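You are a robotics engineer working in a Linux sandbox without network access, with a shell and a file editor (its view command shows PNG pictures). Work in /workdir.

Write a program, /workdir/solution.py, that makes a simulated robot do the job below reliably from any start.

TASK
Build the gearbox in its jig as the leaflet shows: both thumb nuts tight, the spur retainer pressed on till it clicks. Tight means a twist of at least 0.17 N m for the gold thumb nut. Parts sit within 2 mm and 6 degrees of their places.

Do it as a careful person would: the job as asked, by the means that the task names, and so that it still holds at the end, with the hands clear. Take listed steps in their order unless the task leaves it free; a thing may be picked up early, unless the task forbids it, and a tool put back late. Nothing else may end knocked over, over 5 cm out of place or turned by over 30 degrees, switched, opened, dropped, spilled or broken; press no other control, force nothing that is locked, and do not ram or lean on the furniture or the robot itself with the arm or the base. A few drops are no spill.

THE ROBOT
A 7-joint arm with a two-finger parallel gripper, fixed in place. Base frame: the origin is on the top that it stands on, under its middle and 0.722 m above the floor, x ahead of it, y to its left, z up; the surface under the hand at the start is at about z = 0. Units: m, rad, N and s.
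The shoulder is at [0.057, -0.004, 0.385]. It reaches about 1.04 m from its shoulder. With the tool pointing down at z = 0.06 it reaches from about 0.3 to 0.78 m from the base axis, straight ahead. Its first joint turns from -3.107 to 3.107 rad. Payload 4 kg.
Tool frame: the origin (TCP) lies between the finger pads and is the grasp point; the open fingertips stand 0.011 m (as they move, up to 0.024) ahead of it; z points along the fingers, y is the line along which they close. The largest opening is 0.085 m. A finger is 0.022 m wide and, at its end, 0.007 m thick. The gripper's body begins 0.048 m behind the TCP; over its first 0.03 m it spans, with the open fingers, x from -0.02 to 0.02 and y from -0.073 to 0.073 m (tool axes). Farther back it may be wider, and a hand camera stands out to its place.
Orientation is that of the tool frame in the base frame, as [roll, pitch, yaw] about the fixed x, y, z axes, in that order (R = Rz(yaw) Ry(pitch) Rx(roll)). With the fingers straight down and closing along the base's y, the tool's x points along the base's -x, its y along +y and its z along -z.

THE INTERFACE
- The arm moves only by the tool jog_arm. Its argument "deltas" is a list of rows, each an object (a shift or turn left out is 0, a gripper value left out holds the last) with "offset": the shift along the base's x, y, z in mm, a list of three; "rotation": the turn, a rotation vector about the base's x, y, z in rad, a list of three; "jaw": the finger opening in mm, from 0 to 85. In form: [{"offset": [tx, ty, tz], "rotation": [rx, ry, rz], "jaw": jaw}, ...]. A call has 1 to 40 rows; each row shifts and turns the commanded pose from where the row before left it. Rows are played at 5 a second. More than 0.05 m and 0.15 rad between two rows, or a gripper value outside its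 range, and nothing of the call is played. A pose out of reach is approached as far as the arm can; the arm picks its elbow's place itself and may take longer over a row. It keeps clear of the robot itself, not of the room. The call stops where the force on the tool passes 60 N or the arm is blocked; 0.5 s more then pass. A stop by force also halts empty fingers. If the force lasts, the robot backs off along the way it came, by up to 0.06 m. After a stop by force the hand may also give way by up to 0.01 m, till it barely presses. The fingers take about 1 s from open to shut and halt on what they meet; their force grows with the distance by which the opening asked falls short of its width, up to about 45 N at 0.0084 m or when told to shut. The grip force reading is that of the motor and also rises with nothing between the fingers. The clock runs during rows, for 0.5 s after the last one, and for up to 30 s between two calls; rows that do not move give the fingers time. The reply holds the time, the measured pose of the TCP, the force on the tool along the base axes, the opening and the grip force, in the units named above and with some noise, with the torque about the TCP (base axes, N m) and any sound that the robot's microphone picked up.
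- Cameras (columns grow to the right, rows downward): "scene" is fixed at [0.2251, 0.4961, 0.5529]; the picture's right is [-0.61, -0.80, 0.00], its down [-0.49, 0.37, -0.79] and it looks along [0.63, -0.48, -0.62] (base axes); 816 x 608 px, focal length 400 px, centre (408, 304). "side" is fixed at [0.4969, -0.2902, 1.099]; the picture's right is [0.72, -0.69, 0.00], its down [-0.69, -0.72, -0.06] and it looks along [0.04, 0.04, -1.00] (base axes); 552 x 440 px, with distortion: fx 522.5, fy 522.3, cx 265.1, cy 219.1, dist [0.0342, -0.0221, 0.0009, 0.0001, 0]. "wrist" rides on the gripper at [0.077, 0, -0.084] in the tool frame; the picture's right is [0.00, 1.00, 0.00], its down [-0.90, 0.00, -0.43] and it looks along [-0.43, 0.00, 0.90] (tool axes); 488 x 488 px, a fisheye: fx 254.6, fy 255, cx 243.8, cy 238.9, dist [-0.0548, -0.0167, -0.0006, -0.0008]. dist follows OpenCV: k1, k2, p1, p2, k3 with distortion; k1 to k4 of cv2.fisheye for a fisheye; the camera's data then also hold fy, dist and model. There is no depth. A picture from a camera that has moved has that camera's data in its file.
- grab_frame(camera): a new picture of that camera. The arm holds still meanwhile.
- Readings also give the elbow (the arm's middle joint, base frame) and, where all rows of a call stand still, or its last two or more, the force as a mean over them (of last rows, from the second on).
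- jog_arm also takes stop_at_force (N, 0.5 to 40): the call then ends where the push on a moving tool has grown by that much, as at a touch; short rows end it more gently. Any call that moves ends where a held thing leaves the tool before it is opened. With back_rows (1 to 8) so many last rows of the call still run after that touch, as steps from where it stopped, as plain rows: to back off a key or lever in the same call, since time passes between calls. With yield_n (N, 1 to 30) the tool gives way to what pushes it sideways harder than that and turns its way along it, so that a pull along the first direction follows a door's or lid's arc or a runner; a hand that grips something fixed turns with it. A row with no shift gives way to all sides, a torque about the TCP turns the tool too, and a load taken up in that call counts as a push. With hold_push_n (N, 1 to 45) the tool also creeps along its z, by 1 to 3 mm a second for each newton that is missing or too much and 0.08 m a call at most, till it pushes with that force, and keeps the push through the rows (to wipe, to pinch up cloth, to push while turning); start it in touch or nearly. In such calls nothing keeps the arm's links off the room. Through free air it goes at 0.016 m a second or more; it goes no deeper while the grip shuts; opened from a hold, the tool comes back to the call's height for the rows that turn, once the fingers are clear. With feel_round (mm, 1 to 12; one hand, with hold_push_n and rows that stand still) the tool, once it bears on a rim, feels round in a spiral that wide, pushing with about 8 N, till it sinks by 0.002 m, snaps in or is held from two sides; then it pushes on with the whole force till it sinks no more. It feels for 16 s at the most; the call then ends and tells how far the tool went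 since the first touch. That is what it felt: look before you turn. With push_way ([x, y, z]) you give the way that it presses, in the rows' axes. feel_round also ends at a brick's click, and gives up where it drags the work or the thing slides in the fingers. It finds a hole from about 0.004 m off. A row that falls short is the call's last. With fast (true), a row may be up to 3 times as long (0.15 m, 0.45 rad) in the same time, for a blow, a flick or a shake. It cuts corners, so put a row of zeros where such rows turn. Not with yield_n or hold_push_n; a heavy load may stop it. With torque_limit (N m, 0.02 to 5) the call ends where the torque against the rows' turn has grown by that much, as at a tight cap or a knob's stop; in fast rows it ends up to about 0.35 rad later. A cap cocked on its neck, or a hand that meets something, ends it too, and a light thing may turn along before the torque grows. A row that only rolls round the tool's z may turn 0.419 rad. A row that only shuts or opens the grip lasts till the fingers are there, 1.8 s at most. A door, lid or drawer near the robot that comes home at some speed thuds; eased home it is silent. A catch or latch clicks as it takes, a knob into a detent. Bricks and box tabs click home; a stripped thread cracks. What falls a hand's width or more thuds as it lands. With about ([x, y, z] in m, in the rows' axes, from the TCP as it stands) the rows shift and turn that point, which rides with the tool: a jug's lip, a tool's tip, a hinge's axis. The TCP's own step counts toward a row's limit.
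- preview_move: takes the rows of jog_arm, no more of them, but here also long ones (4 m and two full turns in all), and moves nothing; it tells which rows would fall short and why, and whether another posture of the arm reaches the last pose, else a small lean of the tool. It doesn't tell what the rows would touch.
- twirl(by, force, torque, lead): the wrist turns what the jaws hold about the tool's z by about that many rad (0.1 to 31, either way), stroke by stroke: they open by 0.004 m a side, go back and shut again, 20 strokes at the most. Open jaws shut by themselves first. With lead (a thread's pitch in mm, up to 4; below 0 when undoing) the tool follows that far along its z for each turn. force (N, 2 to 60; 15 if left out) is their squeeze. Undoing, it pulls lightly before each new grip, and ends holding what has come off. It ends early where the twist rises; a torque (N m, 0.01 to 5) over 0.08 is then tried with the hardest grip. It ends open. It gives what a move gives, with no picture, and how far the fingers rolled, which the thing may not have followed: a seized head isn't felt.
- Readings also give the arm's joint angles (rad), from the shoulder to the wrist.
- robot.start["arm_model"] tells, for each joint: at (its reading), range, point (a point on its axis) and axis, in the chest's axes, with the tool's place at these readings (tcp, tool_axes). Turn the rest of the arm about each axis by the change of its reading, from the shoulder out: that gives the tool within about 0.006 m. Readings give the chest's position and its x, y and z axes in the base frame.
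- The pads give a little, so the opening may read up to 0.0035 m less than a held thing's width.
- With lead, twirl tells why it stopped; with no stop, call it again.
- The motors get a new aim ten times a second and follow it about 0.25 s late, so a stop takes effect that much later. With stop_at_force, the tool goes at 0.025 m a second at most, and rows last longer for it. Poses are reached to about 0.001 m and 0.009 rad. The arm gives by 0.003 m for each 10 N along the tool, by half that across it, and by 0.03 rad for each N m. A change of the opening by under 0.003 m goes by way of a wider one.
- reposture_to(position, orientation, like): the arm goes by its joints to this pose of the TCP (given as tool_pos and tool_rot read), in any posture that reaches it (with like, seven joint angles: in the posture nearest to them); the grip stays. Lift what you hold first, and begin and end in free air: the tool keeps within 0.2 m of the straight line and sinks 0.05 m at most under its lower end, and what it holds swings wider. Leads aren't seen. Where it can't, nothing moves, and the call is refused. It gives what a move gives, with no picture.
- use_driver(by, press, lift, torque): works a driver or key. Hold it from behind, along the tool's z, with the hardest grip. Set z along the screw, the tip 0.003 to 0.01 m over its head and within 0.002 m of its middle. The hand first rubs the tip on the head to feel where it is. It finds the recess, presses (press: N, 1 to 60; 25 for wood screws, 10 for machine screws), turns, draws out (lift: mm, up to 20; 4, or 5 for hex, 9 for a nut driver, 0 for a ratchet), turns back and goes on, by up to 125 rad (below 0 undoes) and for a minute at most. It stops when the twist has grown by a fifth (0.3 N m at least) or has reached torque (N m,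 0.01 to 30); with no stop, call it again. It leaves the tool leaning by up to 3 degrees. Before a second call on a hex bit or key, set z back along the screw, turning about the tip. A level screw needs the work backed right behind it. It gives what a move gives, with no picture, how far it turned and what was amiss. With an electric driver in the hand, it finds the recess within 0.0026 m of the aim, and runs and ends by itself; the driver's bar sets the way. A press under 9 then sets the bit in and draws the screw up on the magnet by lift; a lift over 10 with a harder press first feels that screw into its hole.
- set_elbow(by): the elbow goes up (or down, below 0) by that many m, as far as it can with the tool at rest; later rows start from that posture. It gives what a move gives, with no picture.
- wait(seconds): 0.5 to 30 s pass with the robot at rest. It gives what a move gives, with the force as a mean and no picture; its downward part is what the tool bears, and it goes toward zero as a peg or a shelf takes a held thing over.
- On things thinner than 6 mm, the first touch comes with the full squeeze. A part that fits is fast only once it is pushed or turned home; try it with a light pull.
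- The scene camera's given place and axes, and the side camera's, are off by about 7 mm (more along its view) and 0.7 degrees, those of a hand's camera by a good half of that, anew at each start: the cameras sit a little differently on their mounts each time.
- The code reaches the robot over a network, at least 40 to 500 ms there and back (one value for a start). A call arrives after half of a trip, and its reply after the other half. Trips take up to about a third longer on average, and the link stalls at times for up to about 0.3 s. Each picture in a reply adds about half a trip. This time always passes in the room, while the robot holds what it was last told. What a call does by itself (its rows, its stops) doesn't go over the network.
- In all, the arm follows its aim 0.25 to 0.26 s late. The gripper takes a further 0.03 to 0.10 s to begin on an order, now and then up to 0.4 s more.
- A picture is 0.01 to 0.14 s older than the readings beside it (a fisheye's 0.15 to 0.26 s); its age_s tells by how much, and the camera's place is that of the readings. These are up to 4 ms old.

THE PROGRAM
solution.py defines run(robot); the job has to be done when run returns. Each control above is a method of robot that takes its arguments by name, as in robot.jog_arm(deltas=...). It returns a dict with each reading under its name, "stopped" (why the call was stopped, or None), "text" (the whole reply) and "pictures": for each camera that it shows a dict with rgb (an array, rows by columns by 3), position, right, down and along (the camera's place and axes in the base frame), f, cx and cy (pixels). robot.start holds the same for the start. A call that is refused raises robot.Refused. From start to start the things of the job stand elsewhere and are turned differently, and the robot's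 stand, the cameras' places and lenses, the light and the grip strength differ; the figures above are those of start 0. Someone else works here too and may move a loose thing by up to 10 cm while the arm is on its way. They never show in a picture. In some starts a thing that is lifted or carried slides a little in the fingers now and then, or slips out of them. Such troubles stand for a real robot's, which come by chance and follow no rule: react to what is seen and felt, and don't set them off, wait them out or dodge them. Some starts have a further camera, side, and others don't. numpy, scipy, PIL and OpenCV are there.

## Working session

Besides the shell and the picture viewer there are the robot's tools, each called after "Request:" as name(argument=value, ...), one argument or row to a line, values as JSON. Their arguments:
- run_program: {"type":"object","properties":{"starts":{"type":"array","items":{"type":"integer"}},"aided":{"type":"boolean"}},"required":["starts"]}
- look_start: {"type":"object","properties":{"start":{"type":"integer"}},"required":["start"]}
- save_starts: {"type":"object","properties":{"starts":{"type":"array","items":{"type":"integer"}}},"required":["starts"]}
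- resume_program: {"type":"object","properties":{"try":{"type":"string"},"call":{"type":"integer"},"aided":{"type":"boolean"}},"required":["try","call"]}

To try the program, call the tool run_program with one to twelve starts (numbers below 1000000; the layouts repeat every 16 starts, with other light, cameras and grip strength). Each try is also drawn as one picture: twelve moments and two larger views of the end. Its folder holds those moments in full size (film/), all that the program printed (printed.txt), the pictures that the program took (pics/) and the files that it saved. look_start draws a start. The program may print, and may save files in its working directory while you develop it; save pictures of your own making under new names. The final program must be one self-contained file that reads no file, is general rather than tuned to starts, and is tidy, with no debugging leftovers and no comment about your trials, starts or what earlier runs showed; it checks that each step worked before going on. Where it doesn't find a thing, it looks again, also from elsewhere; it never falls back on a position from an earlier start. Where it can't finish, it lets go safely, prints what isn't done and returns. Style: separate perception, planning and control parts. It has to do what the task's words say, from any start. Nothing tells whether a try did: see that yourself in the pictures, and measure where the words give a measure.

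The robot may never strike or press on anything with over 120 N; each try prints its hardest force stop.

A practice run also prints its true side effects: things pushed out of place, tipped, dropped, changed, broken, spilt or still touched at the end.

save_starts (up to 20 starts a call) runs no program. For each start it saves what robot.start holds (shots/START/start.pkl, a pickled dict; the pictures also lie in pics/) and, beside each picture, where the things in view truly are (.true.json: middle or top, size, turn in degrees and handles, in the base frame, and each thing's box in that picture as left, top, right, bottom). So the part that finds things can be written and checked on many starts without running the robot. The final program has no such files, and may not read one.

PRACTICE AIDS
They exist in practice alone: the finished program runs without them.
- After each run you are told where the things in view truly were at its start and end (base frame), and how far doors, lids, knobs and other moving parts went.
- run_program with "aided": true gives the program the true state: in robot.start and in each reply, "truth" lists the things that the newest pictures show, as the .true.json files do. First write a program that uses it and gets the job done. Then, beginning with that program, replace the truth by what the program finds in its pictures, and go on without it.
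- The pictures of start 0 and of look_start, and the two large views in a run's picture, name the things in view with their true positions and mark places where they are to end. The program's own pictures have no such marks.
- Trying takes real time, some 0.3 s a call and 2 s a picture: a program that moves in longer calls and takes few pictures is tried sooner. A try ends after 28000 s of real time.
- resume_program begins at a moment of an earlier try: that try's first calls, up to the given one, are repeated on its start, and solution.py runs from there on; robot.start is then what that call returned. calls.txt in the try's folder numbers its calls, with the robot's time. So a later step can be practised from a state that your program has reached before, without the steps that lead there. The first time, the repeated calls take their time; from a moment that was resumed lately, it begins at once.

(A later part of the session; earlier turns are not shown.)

Request:
run_program(
  starts=[122,123,124,125,126,127,128,129,130,131,132,133],
)

```text
start 122: the program ran to its end; ended at 626 s after 337 calls; force stops 0; side effects: none; picture: runs/029_start122/film.png
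truly, at the start (base frame, m): gearbox case middle [0.524, -0.088, 0.026], turned -134.0 degrees; small red bearing middle [0.469, 0.168, 0.004], turned 175.0 degrees; large blue bearing middle [0.586, 0.088, 0.004], turned -158.0 degrees; small red bearing middle [0.282, 0.113, 0.004], turned -178.0 degrees; large blue bearing middle [0.583, 0.244, 0.004], turned -121.0 degrees; idler pin middle [0.502, 0.067, 0.011], turned 163.0 degrees; top shaft middle [0.259, -0.365, 0.031], turned 48.0 degrees; differential gear middle [0.211, -0.189, 0.021], turned -41.0 degrees; idler gear middle [0.258, -0.017, 0.006], turned 56.0 degrees; gearbox cover middle [0.451, 0.308, 0.016], turned 51.0 degrees; slipper plate middle [0.415, 0.145, 0.004], turned -123.0 degrees; yellow spur gear middle [0.179, -0.255, 0.004], turned -135.0 degrees; gold thumb nut middle [0.273, -0.12, 0.006], turned -148.0 degrees; gold thumb nut middle [0.472, -0.219, 0.006], turned 39.0 degrees; spur retainer middle [0.482, 0.099, 0.007], turned -145.0 degrees; new rotor middle [0.764, 0.248, 0.057], turned -135.0 degrees
truly, at the end (base frame, m): gearbox case middle [0.392, -0.024, 0.038], turned -135.0 degrees; small red bearing middle [0.469, 0.168, 0.004], turned 175.0 degrees; large blue bearing middle [0.368, -0.047, 0.025], turned -178.0 degrees; small red bearing middle [0.416, -0.001, 0.025], turned -155.0 degrees; large blue bearing middle [0.583, 0.244, 0.004], turned -121.0 degrees; idler pin middle [0.396, -0.019, 0.032], turned 164.0 degrees; top shaft middle [0.439, -0.216, 0.008], turned -114.0 degrees; differential gear middle [0.368, -0.047, 0.042], turned -39.0 degrees; idler gear middle [0.396, -0.019, 0.035], turned 119.0 degrees; gearbox cover middle [0.451, 0.308,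 0.016], turned 51.0 degrees; slipper plate middle [0.415, 0.145, 0.004], turned -123.0 degrees; yellow spur gear middle [0.179, -0.255, 0.004], turned -135.0 degrees; gold thumb nut middle [0.273, -0.12, 0.006], turned -148.0 degrees; gold thumb nut middle [0.476, -0.215, 0.006], turned 40.0 degrees; spur retainer middle [0.482, 0.099, 0.007], turned -145.0 degrees; gearbox leaflet middle [0.617, -0.256, 0.133], turned -134.0 degrees
top shaft: it slipped out of the fingers
top shaft: reposture_to was refused: it found no way there; nothing moved
top shaft: reposture_to was refused: it found no way there; nothing moved
top shaft: reposture_to was refused: it found no way there; nothing moved
top shaft: reposture_to was refused: it found no way there; nothing moved
top shaft: reposture_to was refused: it found no way there; nothing moved
Stopped because it slipped out of the fingers. Not built in: top shaft, gearbox cover, gold thumb nut, gold thumb nut, large blue bearing, small red bearing, slipper plate, yellow spur gear, spur retainer.

start 123: the program ran to its end; ended at 1642 s after 796 calls; force stops 0; side effects: none; picture: runs/029_start123/film.png
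truly, at the start (base frame, m): gearbox case middle [0.686, -0.074, 0.026], turned 144.0 degrees; small red bearing middle [0.42, -0.257, 0.004], turned -83.0 degrees; large blue bearing middle [0.48, -0.049, 0.004], turned -93.0 degrees; small red bearing middle [0.396, -0.187, 0.004], turned 162.0 degrees; large blue bearing middle [0.572, -0.278, 0.004], turned 88.0 degrees; top shaft middle [0.534, -0.316, 0.031], turned -5.0 degrees; differential gear middle [0.719, -0.308, 0.021], turned 49.0 degrees; idler gear middle [0.893, -0.411, 0.006], turned -47.0 degrees; gearbox cover middle [0.537, 0.077, 0.016], turned -61.0 degrees; slipper plate middle [0.822, -0.461, 0.004], turned 163.0 degrees; yellow spur gear middle [0.794, -0.327, 0.004], turned 124.0 degrees; gold thumb nut middle [0.567, -0.384, 0.006], turned -35.0 degrees; gold thumb nut middle [0.747, -0.437, 0.006], turned 48.0 degrees; spur retainer middle [0.423, -0.029, 0.007], turned -105.0 degrees
truly, at the end (base frame, m): gearbox case middle [0.627, -0.209, 0.038], turned -45.0 degrees; small red bearing middle [0.603, -0.185, 0.025], turned -105.0 degrees; large blue bearing middle [0.651, -0.232, 0.052], turned -96.0 degrees; small red bearing middle [0.603, -0.185, 0.052], turned 165.0 degrees; large blue bearing middle [0.651, -0.232, 0.025], turned 85.0 degrees; top shaft middle [0.603, -0.185, 0.052], turned 2.0 degrees; differential gear middle [0.651, -0.232, 0.042], turned 54.0 degrees; idler gear middle [0.623, -0.204, 0.035], turned -49.0 degrees; gearbox cover middle [0.627, -0.209, 0.036], turned -45.0 degrees; slipper plate middle [0.603, -0.185, 0.06], turned 165.0 degrees; yellow spur gear middle [0.603, -0.185, 0.068], turned 119.0 degrees; gold thumb nut middle [0.682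, -0.263, 0.054], turned -108.0 degrees; gold thumb nut middle [0.572, -0.155, 0.054], turned 36.0 degrees; spur retainer middle [0.603, -0.185, 0.079], turned -97.0 degrees; gearbox leaflet middle [0.845, 0.023, 0.133], turned -46.0 degrees
idler pin: it did not go into its place
The gearbox is built.

start 124: the program ran to its end; ended at 1424 s after 625 calls; force stops 0; side effects: none; picture: runs/029_start124/film.png
truly, at the start (base frame, m): gearbox case middle [0.324, -0.536, 0.026], turned 66.0 degrees; small red bearing middle [0.215, -0.338, 0.004], turned -32.0 degrees; large blue bearing middle [0.368, -0.304, 0.004], turned 29.0 degrees; small red bearing middle [0.293, -0.296, 0.004], turned 62.0 degrees; large blue bearing middle [0.136, -0.352, 0.004], turned -79.0 degrees; idler pin middle [0.142, -0.488, 0.011], turned 77.0 degrees; top shaft middle [0.273, -0.349, 0.031], turned -147.0 degrees; differential gear middle [0.031, -0.759, 0.021], turned -160.0 degrees; idler gear middle [0.256, -0.824, 0.006], turned -141.0 degrees; gearbox cover middle [-0.001, -0.41, 0.016], turned -79.0 degrees; slipper plate middle [0.107, -0.759, 0.004], turned -107.0 degrees; yellow spur gear middle [0.042, -0.609, 0.004], turned 39.0 degrees; gold thumb nut middle [0.131, -0.816, 0.006], turned 47.0 degrees; gold thumb nut middle [0.075, -0.463, 0.006], turned -18.0 degrees; spur retainer middle [0.234, -0.269, 0.007], turned 18.0 degrees; new rotor middle [0.265, -0.085, 0.057], turned -90.0 degrees
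truly, at the end (base frame, m): gearbox case middle [0.194, -0.541, 0.038], turned -91.0 degrees; small red bearing middle [0.195, -0.507, 0.025], turned -73.0 degrees; large blue bearing middle [0.194, -0.574, 0.052], turned 39.0 degrees; small red bearing middle [0.195, -0.507, 0.052], turned 59.0 degrees; large blue bearing middle [0.194, -0.574, 0.025], turned -98.0 degrees; idler pin middle [0.194, -0.534, 0.032], turned 88.0 degrees; top shaft middle [0.195, -0.507, 0.052], turned -144.0 degrees; differential gear middle [0.194, -0.574, 0.042], turned -164.0 degrees; idler gear middle [0.194, -0.534, 0.035], turned -140.0 degrees; gearbox cover middle [0.195, -0.541, 0.036], turned -91.0 degrees; slipper plate middle [0.195, -0.507, 0.06], turned -106.0 degrees; yellow spur gear middle [0.195, -0.507, 0.068], turned 35.0 degrees; gold thumb nut middle [0.195, -0.464, 0.054], turned 42.0 degrees; gold thumb nut middle [0.193, -0.618, 0.054], turned -75.0 degrees; spur retainer middle [0.195, -0.507, 0.079], turned 20.0 degrees; gearbox leaflet middle [0.511, -0.49, 0.133], turned -88.0 degrees
The gearbox is built.

start 125: the program ran to its end; ended at 1463 s after 711 calls; force stops 0; side effects: none; picture: runs/029_start125/film.png
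truly, at the start (base frame, m): gearbox case middle [0.422, 0.292, 0.026], turned -77.0 degrees; small red bearing middle [0.172, 0.315, 0.004], turned 55.0 degrees; large blue bearing middle [0.37, 0.493, 0.004], turned -168.0 degrees; small red bearing middle [0.186, 0.544, 0.004], turned -40.0 degrees; large blue bearing middle [0.22, 0.333, 0.004], turned 84.0 degrees; idler pin middle [0.305, 0.102, 0.011], turned -14.0 degrees; top shaft middle [0.197, 0.22, 0.031], turned 76.0 degrees; differential gear middle [0.211, 0.046, 0.021], turned 62.0 degrees; idler gear middle [0.254, -0.052, 0.006], turned -16.0 degrees; gearbox cover middle [0.446, 0.489, 0.016], turned 88.0 degrees; slipper plate middle [0.1, 0.295, 0.004], turned 72.0 degrees; yellow spur gear middle [0.328, 0.025, 0.004], turned 170.0 degrees; gold thumb nut middle [0.4, -0.075, 0.006], turned -32.0 degrees; gold thumb nut middle [0.197, -0.076, 0.006], turned -40.0 degrees; spur retainer middle [0.388, 0.618, 0.007], turned 112.0 degrees; gearbox leaflet middle [0.603, 0.261, 0.133], turned -89.0 degrees
truly, at the end (base frame, m): gearbox case middle [0.294, 0.26, 0.038], turned -91.0 degrees; small red bearing middle [0.295, 0.293, 0.025], turned 87.0 degrees; large blue bearing middle [0.294, 0.227, 0.052], turned -153.0 degrees; small red bearing middle [0.295, 0.293, 0.052], turned -33.0 degrees; large blue bearing middle [0.294, 0.226, 0.025], turned 112.0 degrees; idler pin middle [0.294, 0.266, 0.032], turned -19.0 degrees; top shaft middle [0.295, 0.293, 0.052], turned 78.0 degrees; differential gear middle [0.294, 0.227, 0.042], turned 28.0 degrees; idler gear middle [0.294, 0.266, 0.035], turned 67.0 degrees; gearbox cover middle [0.294, 0.259, 0.036], turned -91.0 degrees;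 slipper plate middle [0.295, 0.293, 0.06], turned 100.0 degrees; yellow spur gear middle [0.295, 0.293, 0.068], turned -174.0 degrees; gold thumb nut middle [0.295, 0.337, 0.054], turned -9.0 degrees; gold thumb nut middle [0.293, 0.183, 0.054], turned -51.0 degrees; spur retainer middle [0.295, 0.293, 0.079], turned 112.0 degrees; gearbox leaflet middle [0.603, 0.261, 0.133], turned -89.0 degrees
gold thumb nut: it slipped out of the fingers
The gearbox is built.

start 126: the program ran to its end; ended at 1339 s after 614 calls; force stops 0; side effects: none; picture: runs/029_start126/film.png
truly, at the start (base frame, m): gearbox case middle [0.684, -0.064, 0.026], turned -44.0 degrees; small red bearing middle [0.365, -0.296, 0.004], turned 61.0 degrees; large blue bearing middle [0.717, -0.275, 0.004], turned -126.0 degrees; small red bearing middle [0.403, 0.014, 0.004], turned 129.0 degrees; large blue bearing middle [0.409, -0.083, 0.004], turned 87.0 degrees; top shaft middle [0.545, -0.495, 0.031], turned 116.0 degrees; differential gear middle [0.788, -0.324, 0.021], turned 17.0 degrees; idler gear middle [0.68, -0.333, 0.006], turned 109.0 degrees; gearbox cover middle [0.51, 0.078, 0.016], turned -178.0 degrees; slipper plate middle [0.824, -0.448, 0.004], turned -128.0 degrees; yellow spur gear middle [0.697, -0.436, 0.004], turned -134.0 degrees; gold thumb nut middle [0.49, -0.27, 0.006], turned 112.0 degrees; gold thumb nut middle [0.463, -0.222, 0.006], turned 79.0 degrees; spur retainer middle [0.28, -0.168, 0.007], turned 145.0 degrees
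truly, at the end (base frame, m): gearbox case middle [0.59, -0.174, 0.038], turned -46.0 degrees; small red bearing middle [0.567, -0.149, 0.025], turned 43.0 degrees; large blue bearing middle [0.614, -0.198, 0.025], turned -136.0 degrees; small red bearing middle [0.567, -0.149, 0.052], turned 131.0 degrees; large blue bearing middle [0.614, -0.198, 0.052], turned 125.0 degrees; top shaft middle [0.567, -0.149, 0.052], turned 116.0 degrees; differential gear middle [0.614, -0.198, 0.042], turned 41.0 degrees; idler gear middle [0.586, -0.17, 0.035], turned 158.0 degrees; gearbox cover middle [0.59, -0.174, 0.036], turned -46.0 degrees; slipper plate middle [0.567, -0.149, 0.06], turned -123.0 degrees; yellow spur gear middle [0.567, -0.149, 0.068], turned -135.0 degrees; gold thumb nut middle [0.537, -0.119, 0.054], turned 88.0 degrees; gold thumb nut middle [0.644, -0.23, 0.054], turned 83.0 degrees; spur retainer middle [0.567, -0.149, 0.079], turned 146.0 degrees; gearbox leaflet middle [0.791, 0.081, 0.133], turned -44.0 degrees
The gearbox is built.

start 127: the program ran to its end; ended at 1591 s after 712 calls; force stops 0; side effects: none; picture: runs/029_start127/film.png
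truly, at the start (base frame, m): gearbox case middle [0.587, -0.019, 0.026], turned -49.0 degrees; small red bearing middle [0.529, -0.288, 0.004], turned 146.0 degrees; large blue bearing middle [0.303, -0.021, 0.004], turned -91.0 degrees; small red bearing middle [0.731, -0.061, 0.004], turned 88.0 degrees; large blue bearing middle [0.379, 0.01, 0.004], turned 52.0 degrees; idler pin middle [0.429, -0.184, 0.011], turned 178.0 degrees; top shaft middle [0.413, -0.272, 0.031], turned -133.0 degrees; differential gear middle [0.671, -0.217, 0.021], turned 155.0 degrees; idler gear middle [0.786, -0.341, 0.006], turned -115.0 degrees; gearbox cover middle [0.238, -0.171, 0.016], turned 105.0 degrees; slipper plate middle [0.456, -0.001, 0.004], turned 38.0 degrees; yellow spur gear middle [0.476, -0.243, 0.004], turned 19.0 degrees; gold thumb nut middle [0.717, -0.444, 0.006], turned -144.0 degrees; gold thumb nut middle [0.644, -0.382, 0.006], turned -34.0 degrees; spur retainer middle [0.377, -0.092, 0.007], turned 135.0 degrees; new rotor middle [0.283, 0.233, 0.057], turned -45.0 degrees
truly, at the end (base frame, m): gearbox case middle [0.555, -0.138, 0.038], turned -45.0 degrees; small red bearing middle [0.531, -0.114, 0.025], turned 128.0 degrees; large blue bearing middle [0.578, -0.162, 0.052], turned -91.0 degrees; small red bearing middle [0.531, -0.114, 0.052], turned 83.0 degrees; large blue bearing middle [0.579, -0.162, 0.025], turned 45.0 degrees; top shaft middle [0.531, -0.114, 0.052], turned -126.0 degrees; differential gear middle [0.579, -0.162, 0.042], turned 155.0 degrees; idler gear middle [0.551, -0.134, 0.035], turned -125.0 degrees; gearbox cover middle [0.555, -0.138, 0.036], turned -45.0 degrees; slipper plate middle [0.531, -0.114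, 0.06], turned 73.0 degrees; yellow spur gear middle [0.531, -0.114, 0.068], turned 35.0 degrees; gold thumb nut middle [0.501, -0.084, 0.054], turned -140.0 degrees; gold thumb nut middle [0.61, -0.193, 0.054], turned -36.0 degrees; spur retainer middle [0.531, -0.114, 0.079], turned 138.0 degrees; gearbox leaflet middle [0.84, 0.026, 0.133], turned -46.0 degrees
slipper plate: the slipper plate is not where it was seen
The gearbox is built.

start 128: the program ran to its end; ended at 1609 s after 644 calls; force stops 0; side effects: none; picture: runs/029_start128/film.png
truly, at the start (base frame, m): gearbox case middle [0.661, -0.125, 0.026], turned -28.0 degrees; small red bearing middle [0.529, -0.005, 0.004], turned -92.0 degrees; large blue bearing middle [0.34, -0.088, 0.004], turned 179.0 degrees; small red bearing middle [0.347, -0.026, 0.004], turned -150.0 degrees; large blue bearing middle [0.495, -0.24, 0.004], turned 83.0 degrees; idler pin middle [0.583, -0.036, 0.011], turned -126.0 degrees; top shaft middle [0.72, -0.465, 0.031], turned -32.0 degrees; differential gear middle [0.716, -0.358, 0.021], turned -55.0 degrees; idler gear middle [0.617, -0.43, 0.006], turned 4.0 degrees; gearbox cover middle [0.447, 0.082, 0.016], turned -50.0 degrees; slipper plate middle [0.591, -0.317, 0.004], turned -59.0 degrees; yellow spur gear middle [0.749, -0.269, 0.004], turned 108.0 degrees; gold thumb nut middle [0.553, -0.442, 0.006], turned -175.0 degrees; gold thumb nut middle [0.991, -0.21, 0.006], turned 83.0 degrees; spur retainer middle [0.423, -0.093, 0.007], turned -64.0 degrees
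truly, at the end (base frame, m): gearbox case middle [0.592, -0.173, 0.038], turned -44.0 degrees; small red bearing middle [0.567, -0.15, 0.025], turned -101.0 degrees; large blue bearing middle [0.615, -0.197, 0.052], turned 176.0 degrees; large blue bearing middle [0.615, -0.197, 0.025], turned 83.0 degrees; top shaft middle [0.567, -0.15, 0.052], turned 5.0 degrees; differential gear middle [0.615, -0.197, 0.042], turned -71.0 degrees; idler gear middle [0.586, -0.168, 0.035], turned -45.0 degrees; gearbox cover middle [0.592, -0.174, 0.036], turned -44.0 degrees; slipper plate middle [0.567, -0.15, 0.06], turned -54.0 degrees; yellow spur gear middle [0.567, -0.15, 0.068], turned 114.0 degrees; gold thumb nut middle [0.646, -0.227, 0.054], turned 148.0 degrees; gold thumb nut middle [0.537, -0.119, 0.054], turned 35.0 degrees; spur retainer middle [0.567, -0.15, 0.079], turned -65.0 degrees; gearbox leaflet middle [0.802, 0.038, 0.133], turned -39.0 degrees
differential gear: it slipped out of the fingers
The gearbox is built.

start 129: the program ran to its end; ended at 1404 s after 631 calls; force stops 0; side effects: none; picture: runs/029_start129/film.png
truly, at the start (base frame, m): gearbox case middle [0.142, 0.614, 0.026], turned 45.0 degrees; small red bearing middle [0.221, 0.328, 0.004], turned 161.0 degrees; large blue bearing middle [0.171, 0.287, 0.004], turned -69.0 degrees; small red bearing middle [0.05, 0.271, 0.004], turned 104.0 degrees; large blue bearing middle [0.039, 0.393, 0.004], turned 73.0 degrees; idler pin middle [0.141, 0.494, 0.011], turned 146.0 degrees; top shaft middle [0.136, 0.393, 0.031], turned 98.0 degrees; differential gear middle [0.386, 0.666, 0.021], turned -54.0 degrees; idler gear middle [0.25, 0.398, 0.006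], turned 52.0 degrees; gearbox cover middle [0.268, 0.242, 0.016], turned -121.0 degrees; slipper plate middle [0.421, 0.542, 0.004], turned 136.0 degrees; yellow spur gear middle [0.417, 0.74, 0.004], turned -41.0 degrees; gold thumb nut middle [0.481, 0.472, 0.006], turned -71.0 degrees; gold thumb nut middle [0.31, 0.655, 0.006], turned -98.0 degrees; spur retainer middle [-0.017, 0.254, 0.007], turned -76.0 degrees; gearbox leaflet middle [0.054, 0.765, 0.133], turned 48.0 degrees
truly, at the end (base frame, m): gearbox case middle [0.244, 0.521, 0.038], turned 45.0 degrees; small red bearing middle [0.22, 0.497, 0.025], turned 135.0 degrees; large blue bearing middle [0.268, 0.544, 0.052], turned -68.0 degrees; small red bearing middle [0.22, 0.497, 0.052], turned 105.0 degrees; large blue bearing middle [0.268, 0.544, 0.025], turned 73.0 degrees; idler pin middle [0.24, 0.516, 0.032], turned 146.0 degrees; top shaft middle [0.22, 0.497, 0.052], turned 102.0 degrees; differential gear middle [0.268, 0.544, 0.042], turned -88.0 degrees; idler gear middle [0.24, 0.516, 0.035], turned 8.0 degrees; gearbox cover middle [0.244, 0.521, 0.036], turned 45.0 degrees; slipper plate middle [0.22, 0.497, 0.06], turned 135.0 degrees; yellow spur gear middle [0.22, 0.497, 0.068], turned -32.0 degrees; gold thumb nut middle [0.19, 0.466, 0.054], turned -81.0 degrees; gold thumb nut middle [0.299, 0.576, 0.054], turned -134.0 degrees; spur retainer middle [0.22, 0.497, 0.079], turned -101.0 degrees; gearbox leaflet middle [0.054, 0.765, 0.133], turned 48.0 degrees
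The gearbox is built.

start 130: the program ran to its end; ended at 1434 s after 651 calls; force stops 0; side effects: none; picture: runs/029_start130/film.png
truly, at the start (base frame, m): gearbox case middle [0.65, -0.198, 0.026], turned -24.0 degrees; small red bearing middle [0.395, -0.243, 0.004], turned 91.0 degrees; large blue bearing middle [0.299, -0.196, 0.004], turned -94.0 degrees; small red bearing middle [0.309, -0.395, 0.004], turned -169.0 degrees; large blue bearing middle [0.424, -0.192, 0.004], turned 33.0 degrees; idler pin middle [0.719, -0.294, 0.011], turned 115.0 degrees; top shaft middle [0.634, -0.52, 0.031], turned 56.0 degrees; differential gear middle [0.802, -0.468, 0.021], turned 52.0 degrees; idler gear middle [0.623, -0.456, 0.006], turned 59.0 degrees; gearbox cover middle [0.472, -0.047, 0.016], turned 148.0 degrees; slipper plate middle [0.849, -0.533, 0.004], turned 36.0 degrees; yellow spur gear middle [0.525, -0.488, 0.004], turned 135.0 degrees; gold thumb nut middle [0.498, -0.336, 0.006], turned -115.0 degrees; gold thumb nut middle [0.725, -0.34, 0.006], turned 11.0 degrees; spur retainer middle [0.433, -0.368, 0.007], turned -147.0 degrees; gearbox leaflet middle [0.843, -0.121, 0.133], turned -44.0 degrees
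truly, at the end (base frame, m): gearbox case middle [0.591, -0.315, 0.038], turned -45.0 degrees; small red bearing middle [0.567, -0.291, 0.025], turned 46.0 degrees; large blue bearing middle [0.615, -0.339, 0.052], turned -117.0 degrees; small red bearing middle [0.568, -0.292, 0.052], turned 173.0 degrees; large blue bearing middle [0.615, -0.338, 0.025], turned 12.0 degrees; idler pin middle [0.586, -0.31, 0.032], turned 118.0 degrees; top shaft middle [0.567, -0.292, 0.052], turned 61.0 degrees; differential gear middle [0.615, -0.338, 0.042], turned 53.0 degrees; idler gear middle [0.587, -0.31, 0.035], turned 128.0 degrees; gearbox cover middle [0.591, -0.316, 0.036], turned -45.0 degrees; slipper plate middle [0.568, -0.291, 0.06], turned -139.0 degrees; yellow spur gear middle [0.568, -0.291, 0.068], turned 131.0 degrees; gold thumb nut middle [0.646, -0.369, 0.054], turned 170.0 degrees; gold thumb nut middle [0.537, -0.261, 0.054], turned -47.0 degrees; spur retainer middle [0.567, -0.292, 0.079], turned -141.0 degrees; gearbox leaflet middle [0.843, -0.121, 0.133], turned -44.0 degrees
The gearbox is built.

start 131: the program ran to its end; ended at 1556 s after 692 calls; force stops 0; side effects: none; picture: runs/029_start131/film.png
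truly, at the start (base frame, m): gearbox case middle [0.079, -0.648, 0.026], turned -153.0 degrees; small red bearing middle [0.329, -0.36, 0.004], turned -104.0 degrees; large blue bearing middle [0.12, -0.362, 0.004], turned 42.0 degrees; small red bearing middle [0.339, -0.434, 0.004], turned 130.0 degrees; large blue bearing middle [0.256, -0.714, 0.004], turned -133.0 degrees; idler pin middle [0.351, -0.537, 0.011], turned -83.0 degrees; top shaft middle [0.274, -0.839, 0.031], turned -75.0 degrees; differential gear middle [0.311, -0.595, 0.021], turned -104.0 degrees; idler gear middle [0.312, -0.692, 0.006], turned 27.0 degrees; gearbox cover middle [0.26, -0.263, 0.016], turned -172.0 degrees; slipper plate middle [0.062, -0.43, 0.004], turned -96.0 degrees; yellow spur gear middle [0.176, -0.791, 0.004], turned -14.0 degrees; gold thumb nut middle [0.199, -0.695, 0.006], turned -108.0 degrees; gold thumb nut middle [0.156, -0.491, 0.006], turned 20.0 degrees; spur retainer middle [0.096, -0.307, 0.007], turned -95.0 degrees
truly, at the end (base frame, m): gearbox case middle [0.244, -0.541, 0.038], turned -91.0 degrees; small red bearing middle [0.244, -0.507, 0.052], turned -95.0 degrees; large blue bearing middle [0.244, -0.574, 0.052], turned 89.0 degrees; small red bearing middle [0.244, -0.507, 0.025], turned 119.0 degrees; large blue bearing middle [0.244, -0.574, 0.025], turned -128.0 degrees; idler pin middle [0.244, -0.533, 0.032], turned -84.0 degrees; top shaft middle [0.244, -0.507, 0.052], turned -63.0 degrees; differential gear middle [0.244, -0.574, 0.042], turned -94.0 degrees; idler gear middle [0.244, -0.533, 0.035], turned 116.0 degrees; gearbox cover middle [0.244, -0.541, 0.036], turned -91.0 degrees; slipper plate middle [0.244, -0.507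, 0.06], turned -64.0 degrees; yellow spur gear middle [0.244, -0.507, 0.068], turned 20.0 degrees; gold thumb nut middle [0.245, -0.464, 0.054], turned -129.0 degrees; gold thumb nut middle [0.243, -0.618, 0.054], turned -16.0 degrees; spur retainer middle [0.244, -0.507, 0.079], turned -91.0 degrees; gearbox leaflet middle [0.527, -0.661, 0.133], turned -83.0 degrees
small red bearing: the fingers did not get hold of it
The gearbox is built.

start 132: the program ran to its end; ended at 1351 s after 652 calls; force stops 0; side effects: none; picture: runs/029_start132/film.png
truly, at the start (base frame, m): gearbox case middle [0.561, 0.057, 0.026], turned -36.0 degrees; small red bearing middle [0.351, 0.067, 0.004], turned -34.0 degrees; large blue bearing middle [0.637, -0.04, 0.004], turned -27.0 degrees; small red bearing middle [0.493, -0.193, 0.004], turned 66.0 degrees; large blue bearing middle [0.365, -0.195, 0.004], turned 106.0 degrees; idler pin middle [0.85, -0.145, 0.011], turned -158.0 degrees; top shaft middle [0.427, -0.163, 0.031], turned -137.0 degrees; differential gear middle [0.65, -0.059, 0.021], turned 43.0 degrees; idler gear middle [0.705, -0.337, 0.006], turned -17.0 degrees; gearbox cover middle [0.392, 0.191, 0.016], turned 97.0 degrees; slipper plate middle [0.407, -0.011, 0.004], turned 11.0 degrees; yellow spur gear middle [0.541, -0.326, 0.004], turned 85.0 degrees; gold thumb nut middle [0.744, -0.262, 0.006], turned -178.0 degrees; gold thumb nut middle [0.674, -0.221, 0.006], turned 110.0 degrees; spur retainer middle [0.222, -0.162, 0.007], turned 120.0 degrees
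truly, at the end (base frame, m): gearbox case middle [0.52, -0.104, 0.038], turned -46.0 degrees; small red bearing middle [0.497, -0.079, 0.052], turned -25.0 degrees; large blue bearing middle [0.543, -0.128, 0.052], turned 1.0 degrees; small red bearing middle [0.497, -0.08, 0.025], turned 103.0 degrees; large blue bearing middle [0.543, -0.127, 0.025], turned 116.0 degrees; idler pin middle [0.515, -0.099, 0.032], turned 170.0 degrees; top shaft middle [0.497, -0.079, 0.052], turned -134.0 degrees; differential gear middle [0.543, -0.127, 0.042], turned 4.0 degrees; idler gear middle [0.515, -0.099, 0.035], turned -52.0 degrees; gearbox cover middle [0.521, -0.104, 0.036], turned -46.0 degrees; slipper plate middle [0.497, -0.079, 0.06], turned 5.0 degrees; yellow spur gear middle [0.497, -0.079, 0.068], turned 90.0 degrees; gold thumb nut middle [0.467, -0.048, 0.054], turned 163.0 degrees; gold thumb nut middle [0.574, -0.159, 0.054], turned 89.0 degrees; spur retainer middle [0.497, -0.079, 0.079], turned 115.0 degrees; gearbox leaflet middle [0.761, 0.104, 0.133], turned -47.0 degrees
gearbox cover: it slipped out of the fingers
gearbox cover: the gearbox cover is not where it was seen
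The gearbox is built.

start 133: the program ran to its end; ended at 1331 s after 644 calls; force stops 0; side effects: none; picture: runs/029_start133/film.png
truly, at the start (base frame, m): gearbox case middle [0.724, -0.12, 0.026], turned -41.0 degrees; small red bearing middle [0.342, -0.196, 0.004], turned -129.0 degrees; large blue bearing middle [0.52, 0.117, 0.004], turned -146.0 degrees; small red bearing middle [0.54, -0.258, 0.004], turned -40.0 degrees; large blue bearing middle [0.372, -0.327, 0.004], turned -112.0 degrees; idler pin middle [0.494, -0.233, 0.011], turned -106.0 degrees; top shaft middle [0.509, -0.315, 0.031], turned 123.0 degrees; differential gear middle [0.799, -0.28, 0.021], turned -72.0 degrees; idler gear middle [0.58, -0.44, 0.006], turned 119.0 degrees; gearbox cover middle [0.455, -0.01, 0.016], turned 108.0 degrees; slipper plate middle [0.789, -0.553, 0.004], turned 102.0 degrees; yellow spur gear middle [0.745, -0.424, 0.004], turned -16.0 degrees; gold thumb nut middle [0.683, -0.532, 0.006], turned -121.0 degrees; gold thumb nut middle [0.573, -0.366, 0.006], turned 90.0 degrees; spur retainer middle [0.455, -0.28, 0.007], turned 150.0 degrees
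truly, at the end (base frame, m): gearbox case middle [0.626, -0.21, 0.038], turned -46.0 degrees; small red bearing middle [0.602, -0.185, 0.052], turned -142.0 degrees; large blue bearing middle [0.649, -0.234, 0.052], turned -145.0 degrees; small red bearing middle [0.602, -0.186, 0.025], turned -57.0 degrees; large blue bearing middle [0.649, -0.234, 0.025], turned -116.0 degrees; idler pin middle [0.622, -0.205, 0.032], turned -106.0 degrees; top shaft middle [0.602, -0.185, 0.052], turned 119.0 degrees; differential gear middle [0.649, -0.234, 0.042], turned -82.0 degrees; idler gear middle [0.622, -0.205, 0.035], turned 70.0 degrees; gearbox cover middle [0.626, -0.21, 0.036], turned -45.0 degrees; slipper plate middle [0.602, -0.185, 0.06], turned 111.0 degrees; yellow spur gear middle [0.602, -0.185, 0.068], turned -4.0 degrees; gold thumb nut middle [0.572, -0.155, 0.054], turned -135.0 degrees; gold thumb nut middle [0.68, -0.265, 0.054], turned 46.0 degrees; spur retainer middle [0.602, -0.185, 0.079], turned 147.0 degrees; gearbox leaflet middle [0.889, -0.072, 0.133], turned -44.0 degrees
The gearbox is built.
```

View /workdir/runs/029_start122/film.png

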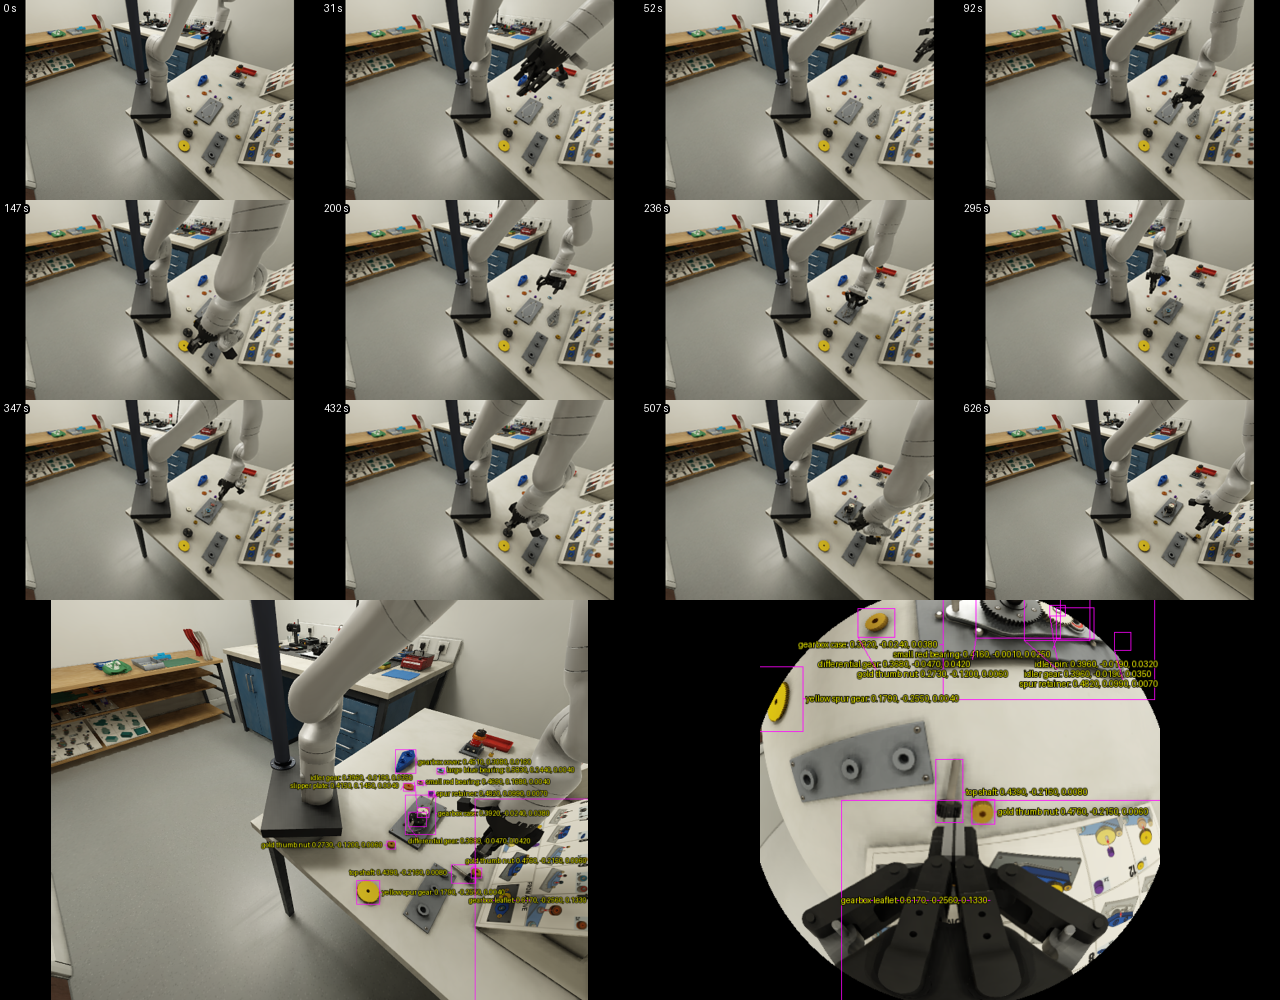

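```bash
cd /workdir; ls runs/029_start122 runs/029_start122/pics | head -20; tail -62 runs/029_start122/calls.txt | cut -c1-260
```

```text
runs/029_start122:
calls.txt
film
film.png
pics
printed.txt
solution.py

runs/029_start122/pics:
000_scene.json
000_scene.png
000_side.json
000_side.png
000_wrist.json
000_wrist.png
003_wrist.json
003_wrist.png
007_wrist.json
007_wrist.png
010_wrist.json
271 472.4 s grab_frame
272 475.4 s jog_arm
273 476.7 s reposture_to
274 481.3 s reposture_to
275 482.5 s wait
276 482.7 s grab_frame
277 485.4 s jog_arm
278 486.7 s jog_arm
279 487.8 s jog_arm
280 488.9 s jog_arm
281 490.0 s jog_arm
282 491.1 s jog_arm
283 492.6 s jog_arm
284 494.1 s jog_arm
285 497.4 s reposture_to
286 498.9 s jog_arm
287 500.4 s jog_arm
288 502.8 s reposture_to
289 504.0 s wait
290 504.2 s grab_frame
291 506.7 s reposture_to
292 507.9 s wait
293 508.1 s grab_frame
294 516.9 s reposture_to
295 518.1 s wait
296 518.3 s grab_frame
297 529.3 s reposture_to
298 530.6 s wait
299 530.8 s grab_frame
300 539.3 s reposture_to
301 540.5 s wait
302 540.7 s grab_frame
303 559.8 s reposture_to
304 561.0 s wait
305 561.3 s grab_frame
306 563.7 s reposture_to
307 564.9 s wait
308 565.1 s grab_frame
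309 572.1 s reposture_to
310 573.2 s wait
311 573.5 s grab_frame
312 575.5 s reposture_to
313 576.7 s reposture_to
314 577.9 s wait
315 578.0 s grab_frame
316 581.5 s jog_arm
317 584.3 s reposture_to
318 596.7 s reposture_to
319 597.9 s wait
320 598.1 s grab_frame
321 600.8 s jog_arm
322 602.1 s jog_arm
323 603.2 s jog_arm
324 604.3 s jog_arm
325 605.4 s jog_arm
326 606.5 s jog_arm
327 608.0 s jog_arm
328 609.5 s jog_arm
329 615.6 s reposture_to
330 616.9 s reposture_to
331 624.5 s jog_arm
332 625.9 s jog_arm
```

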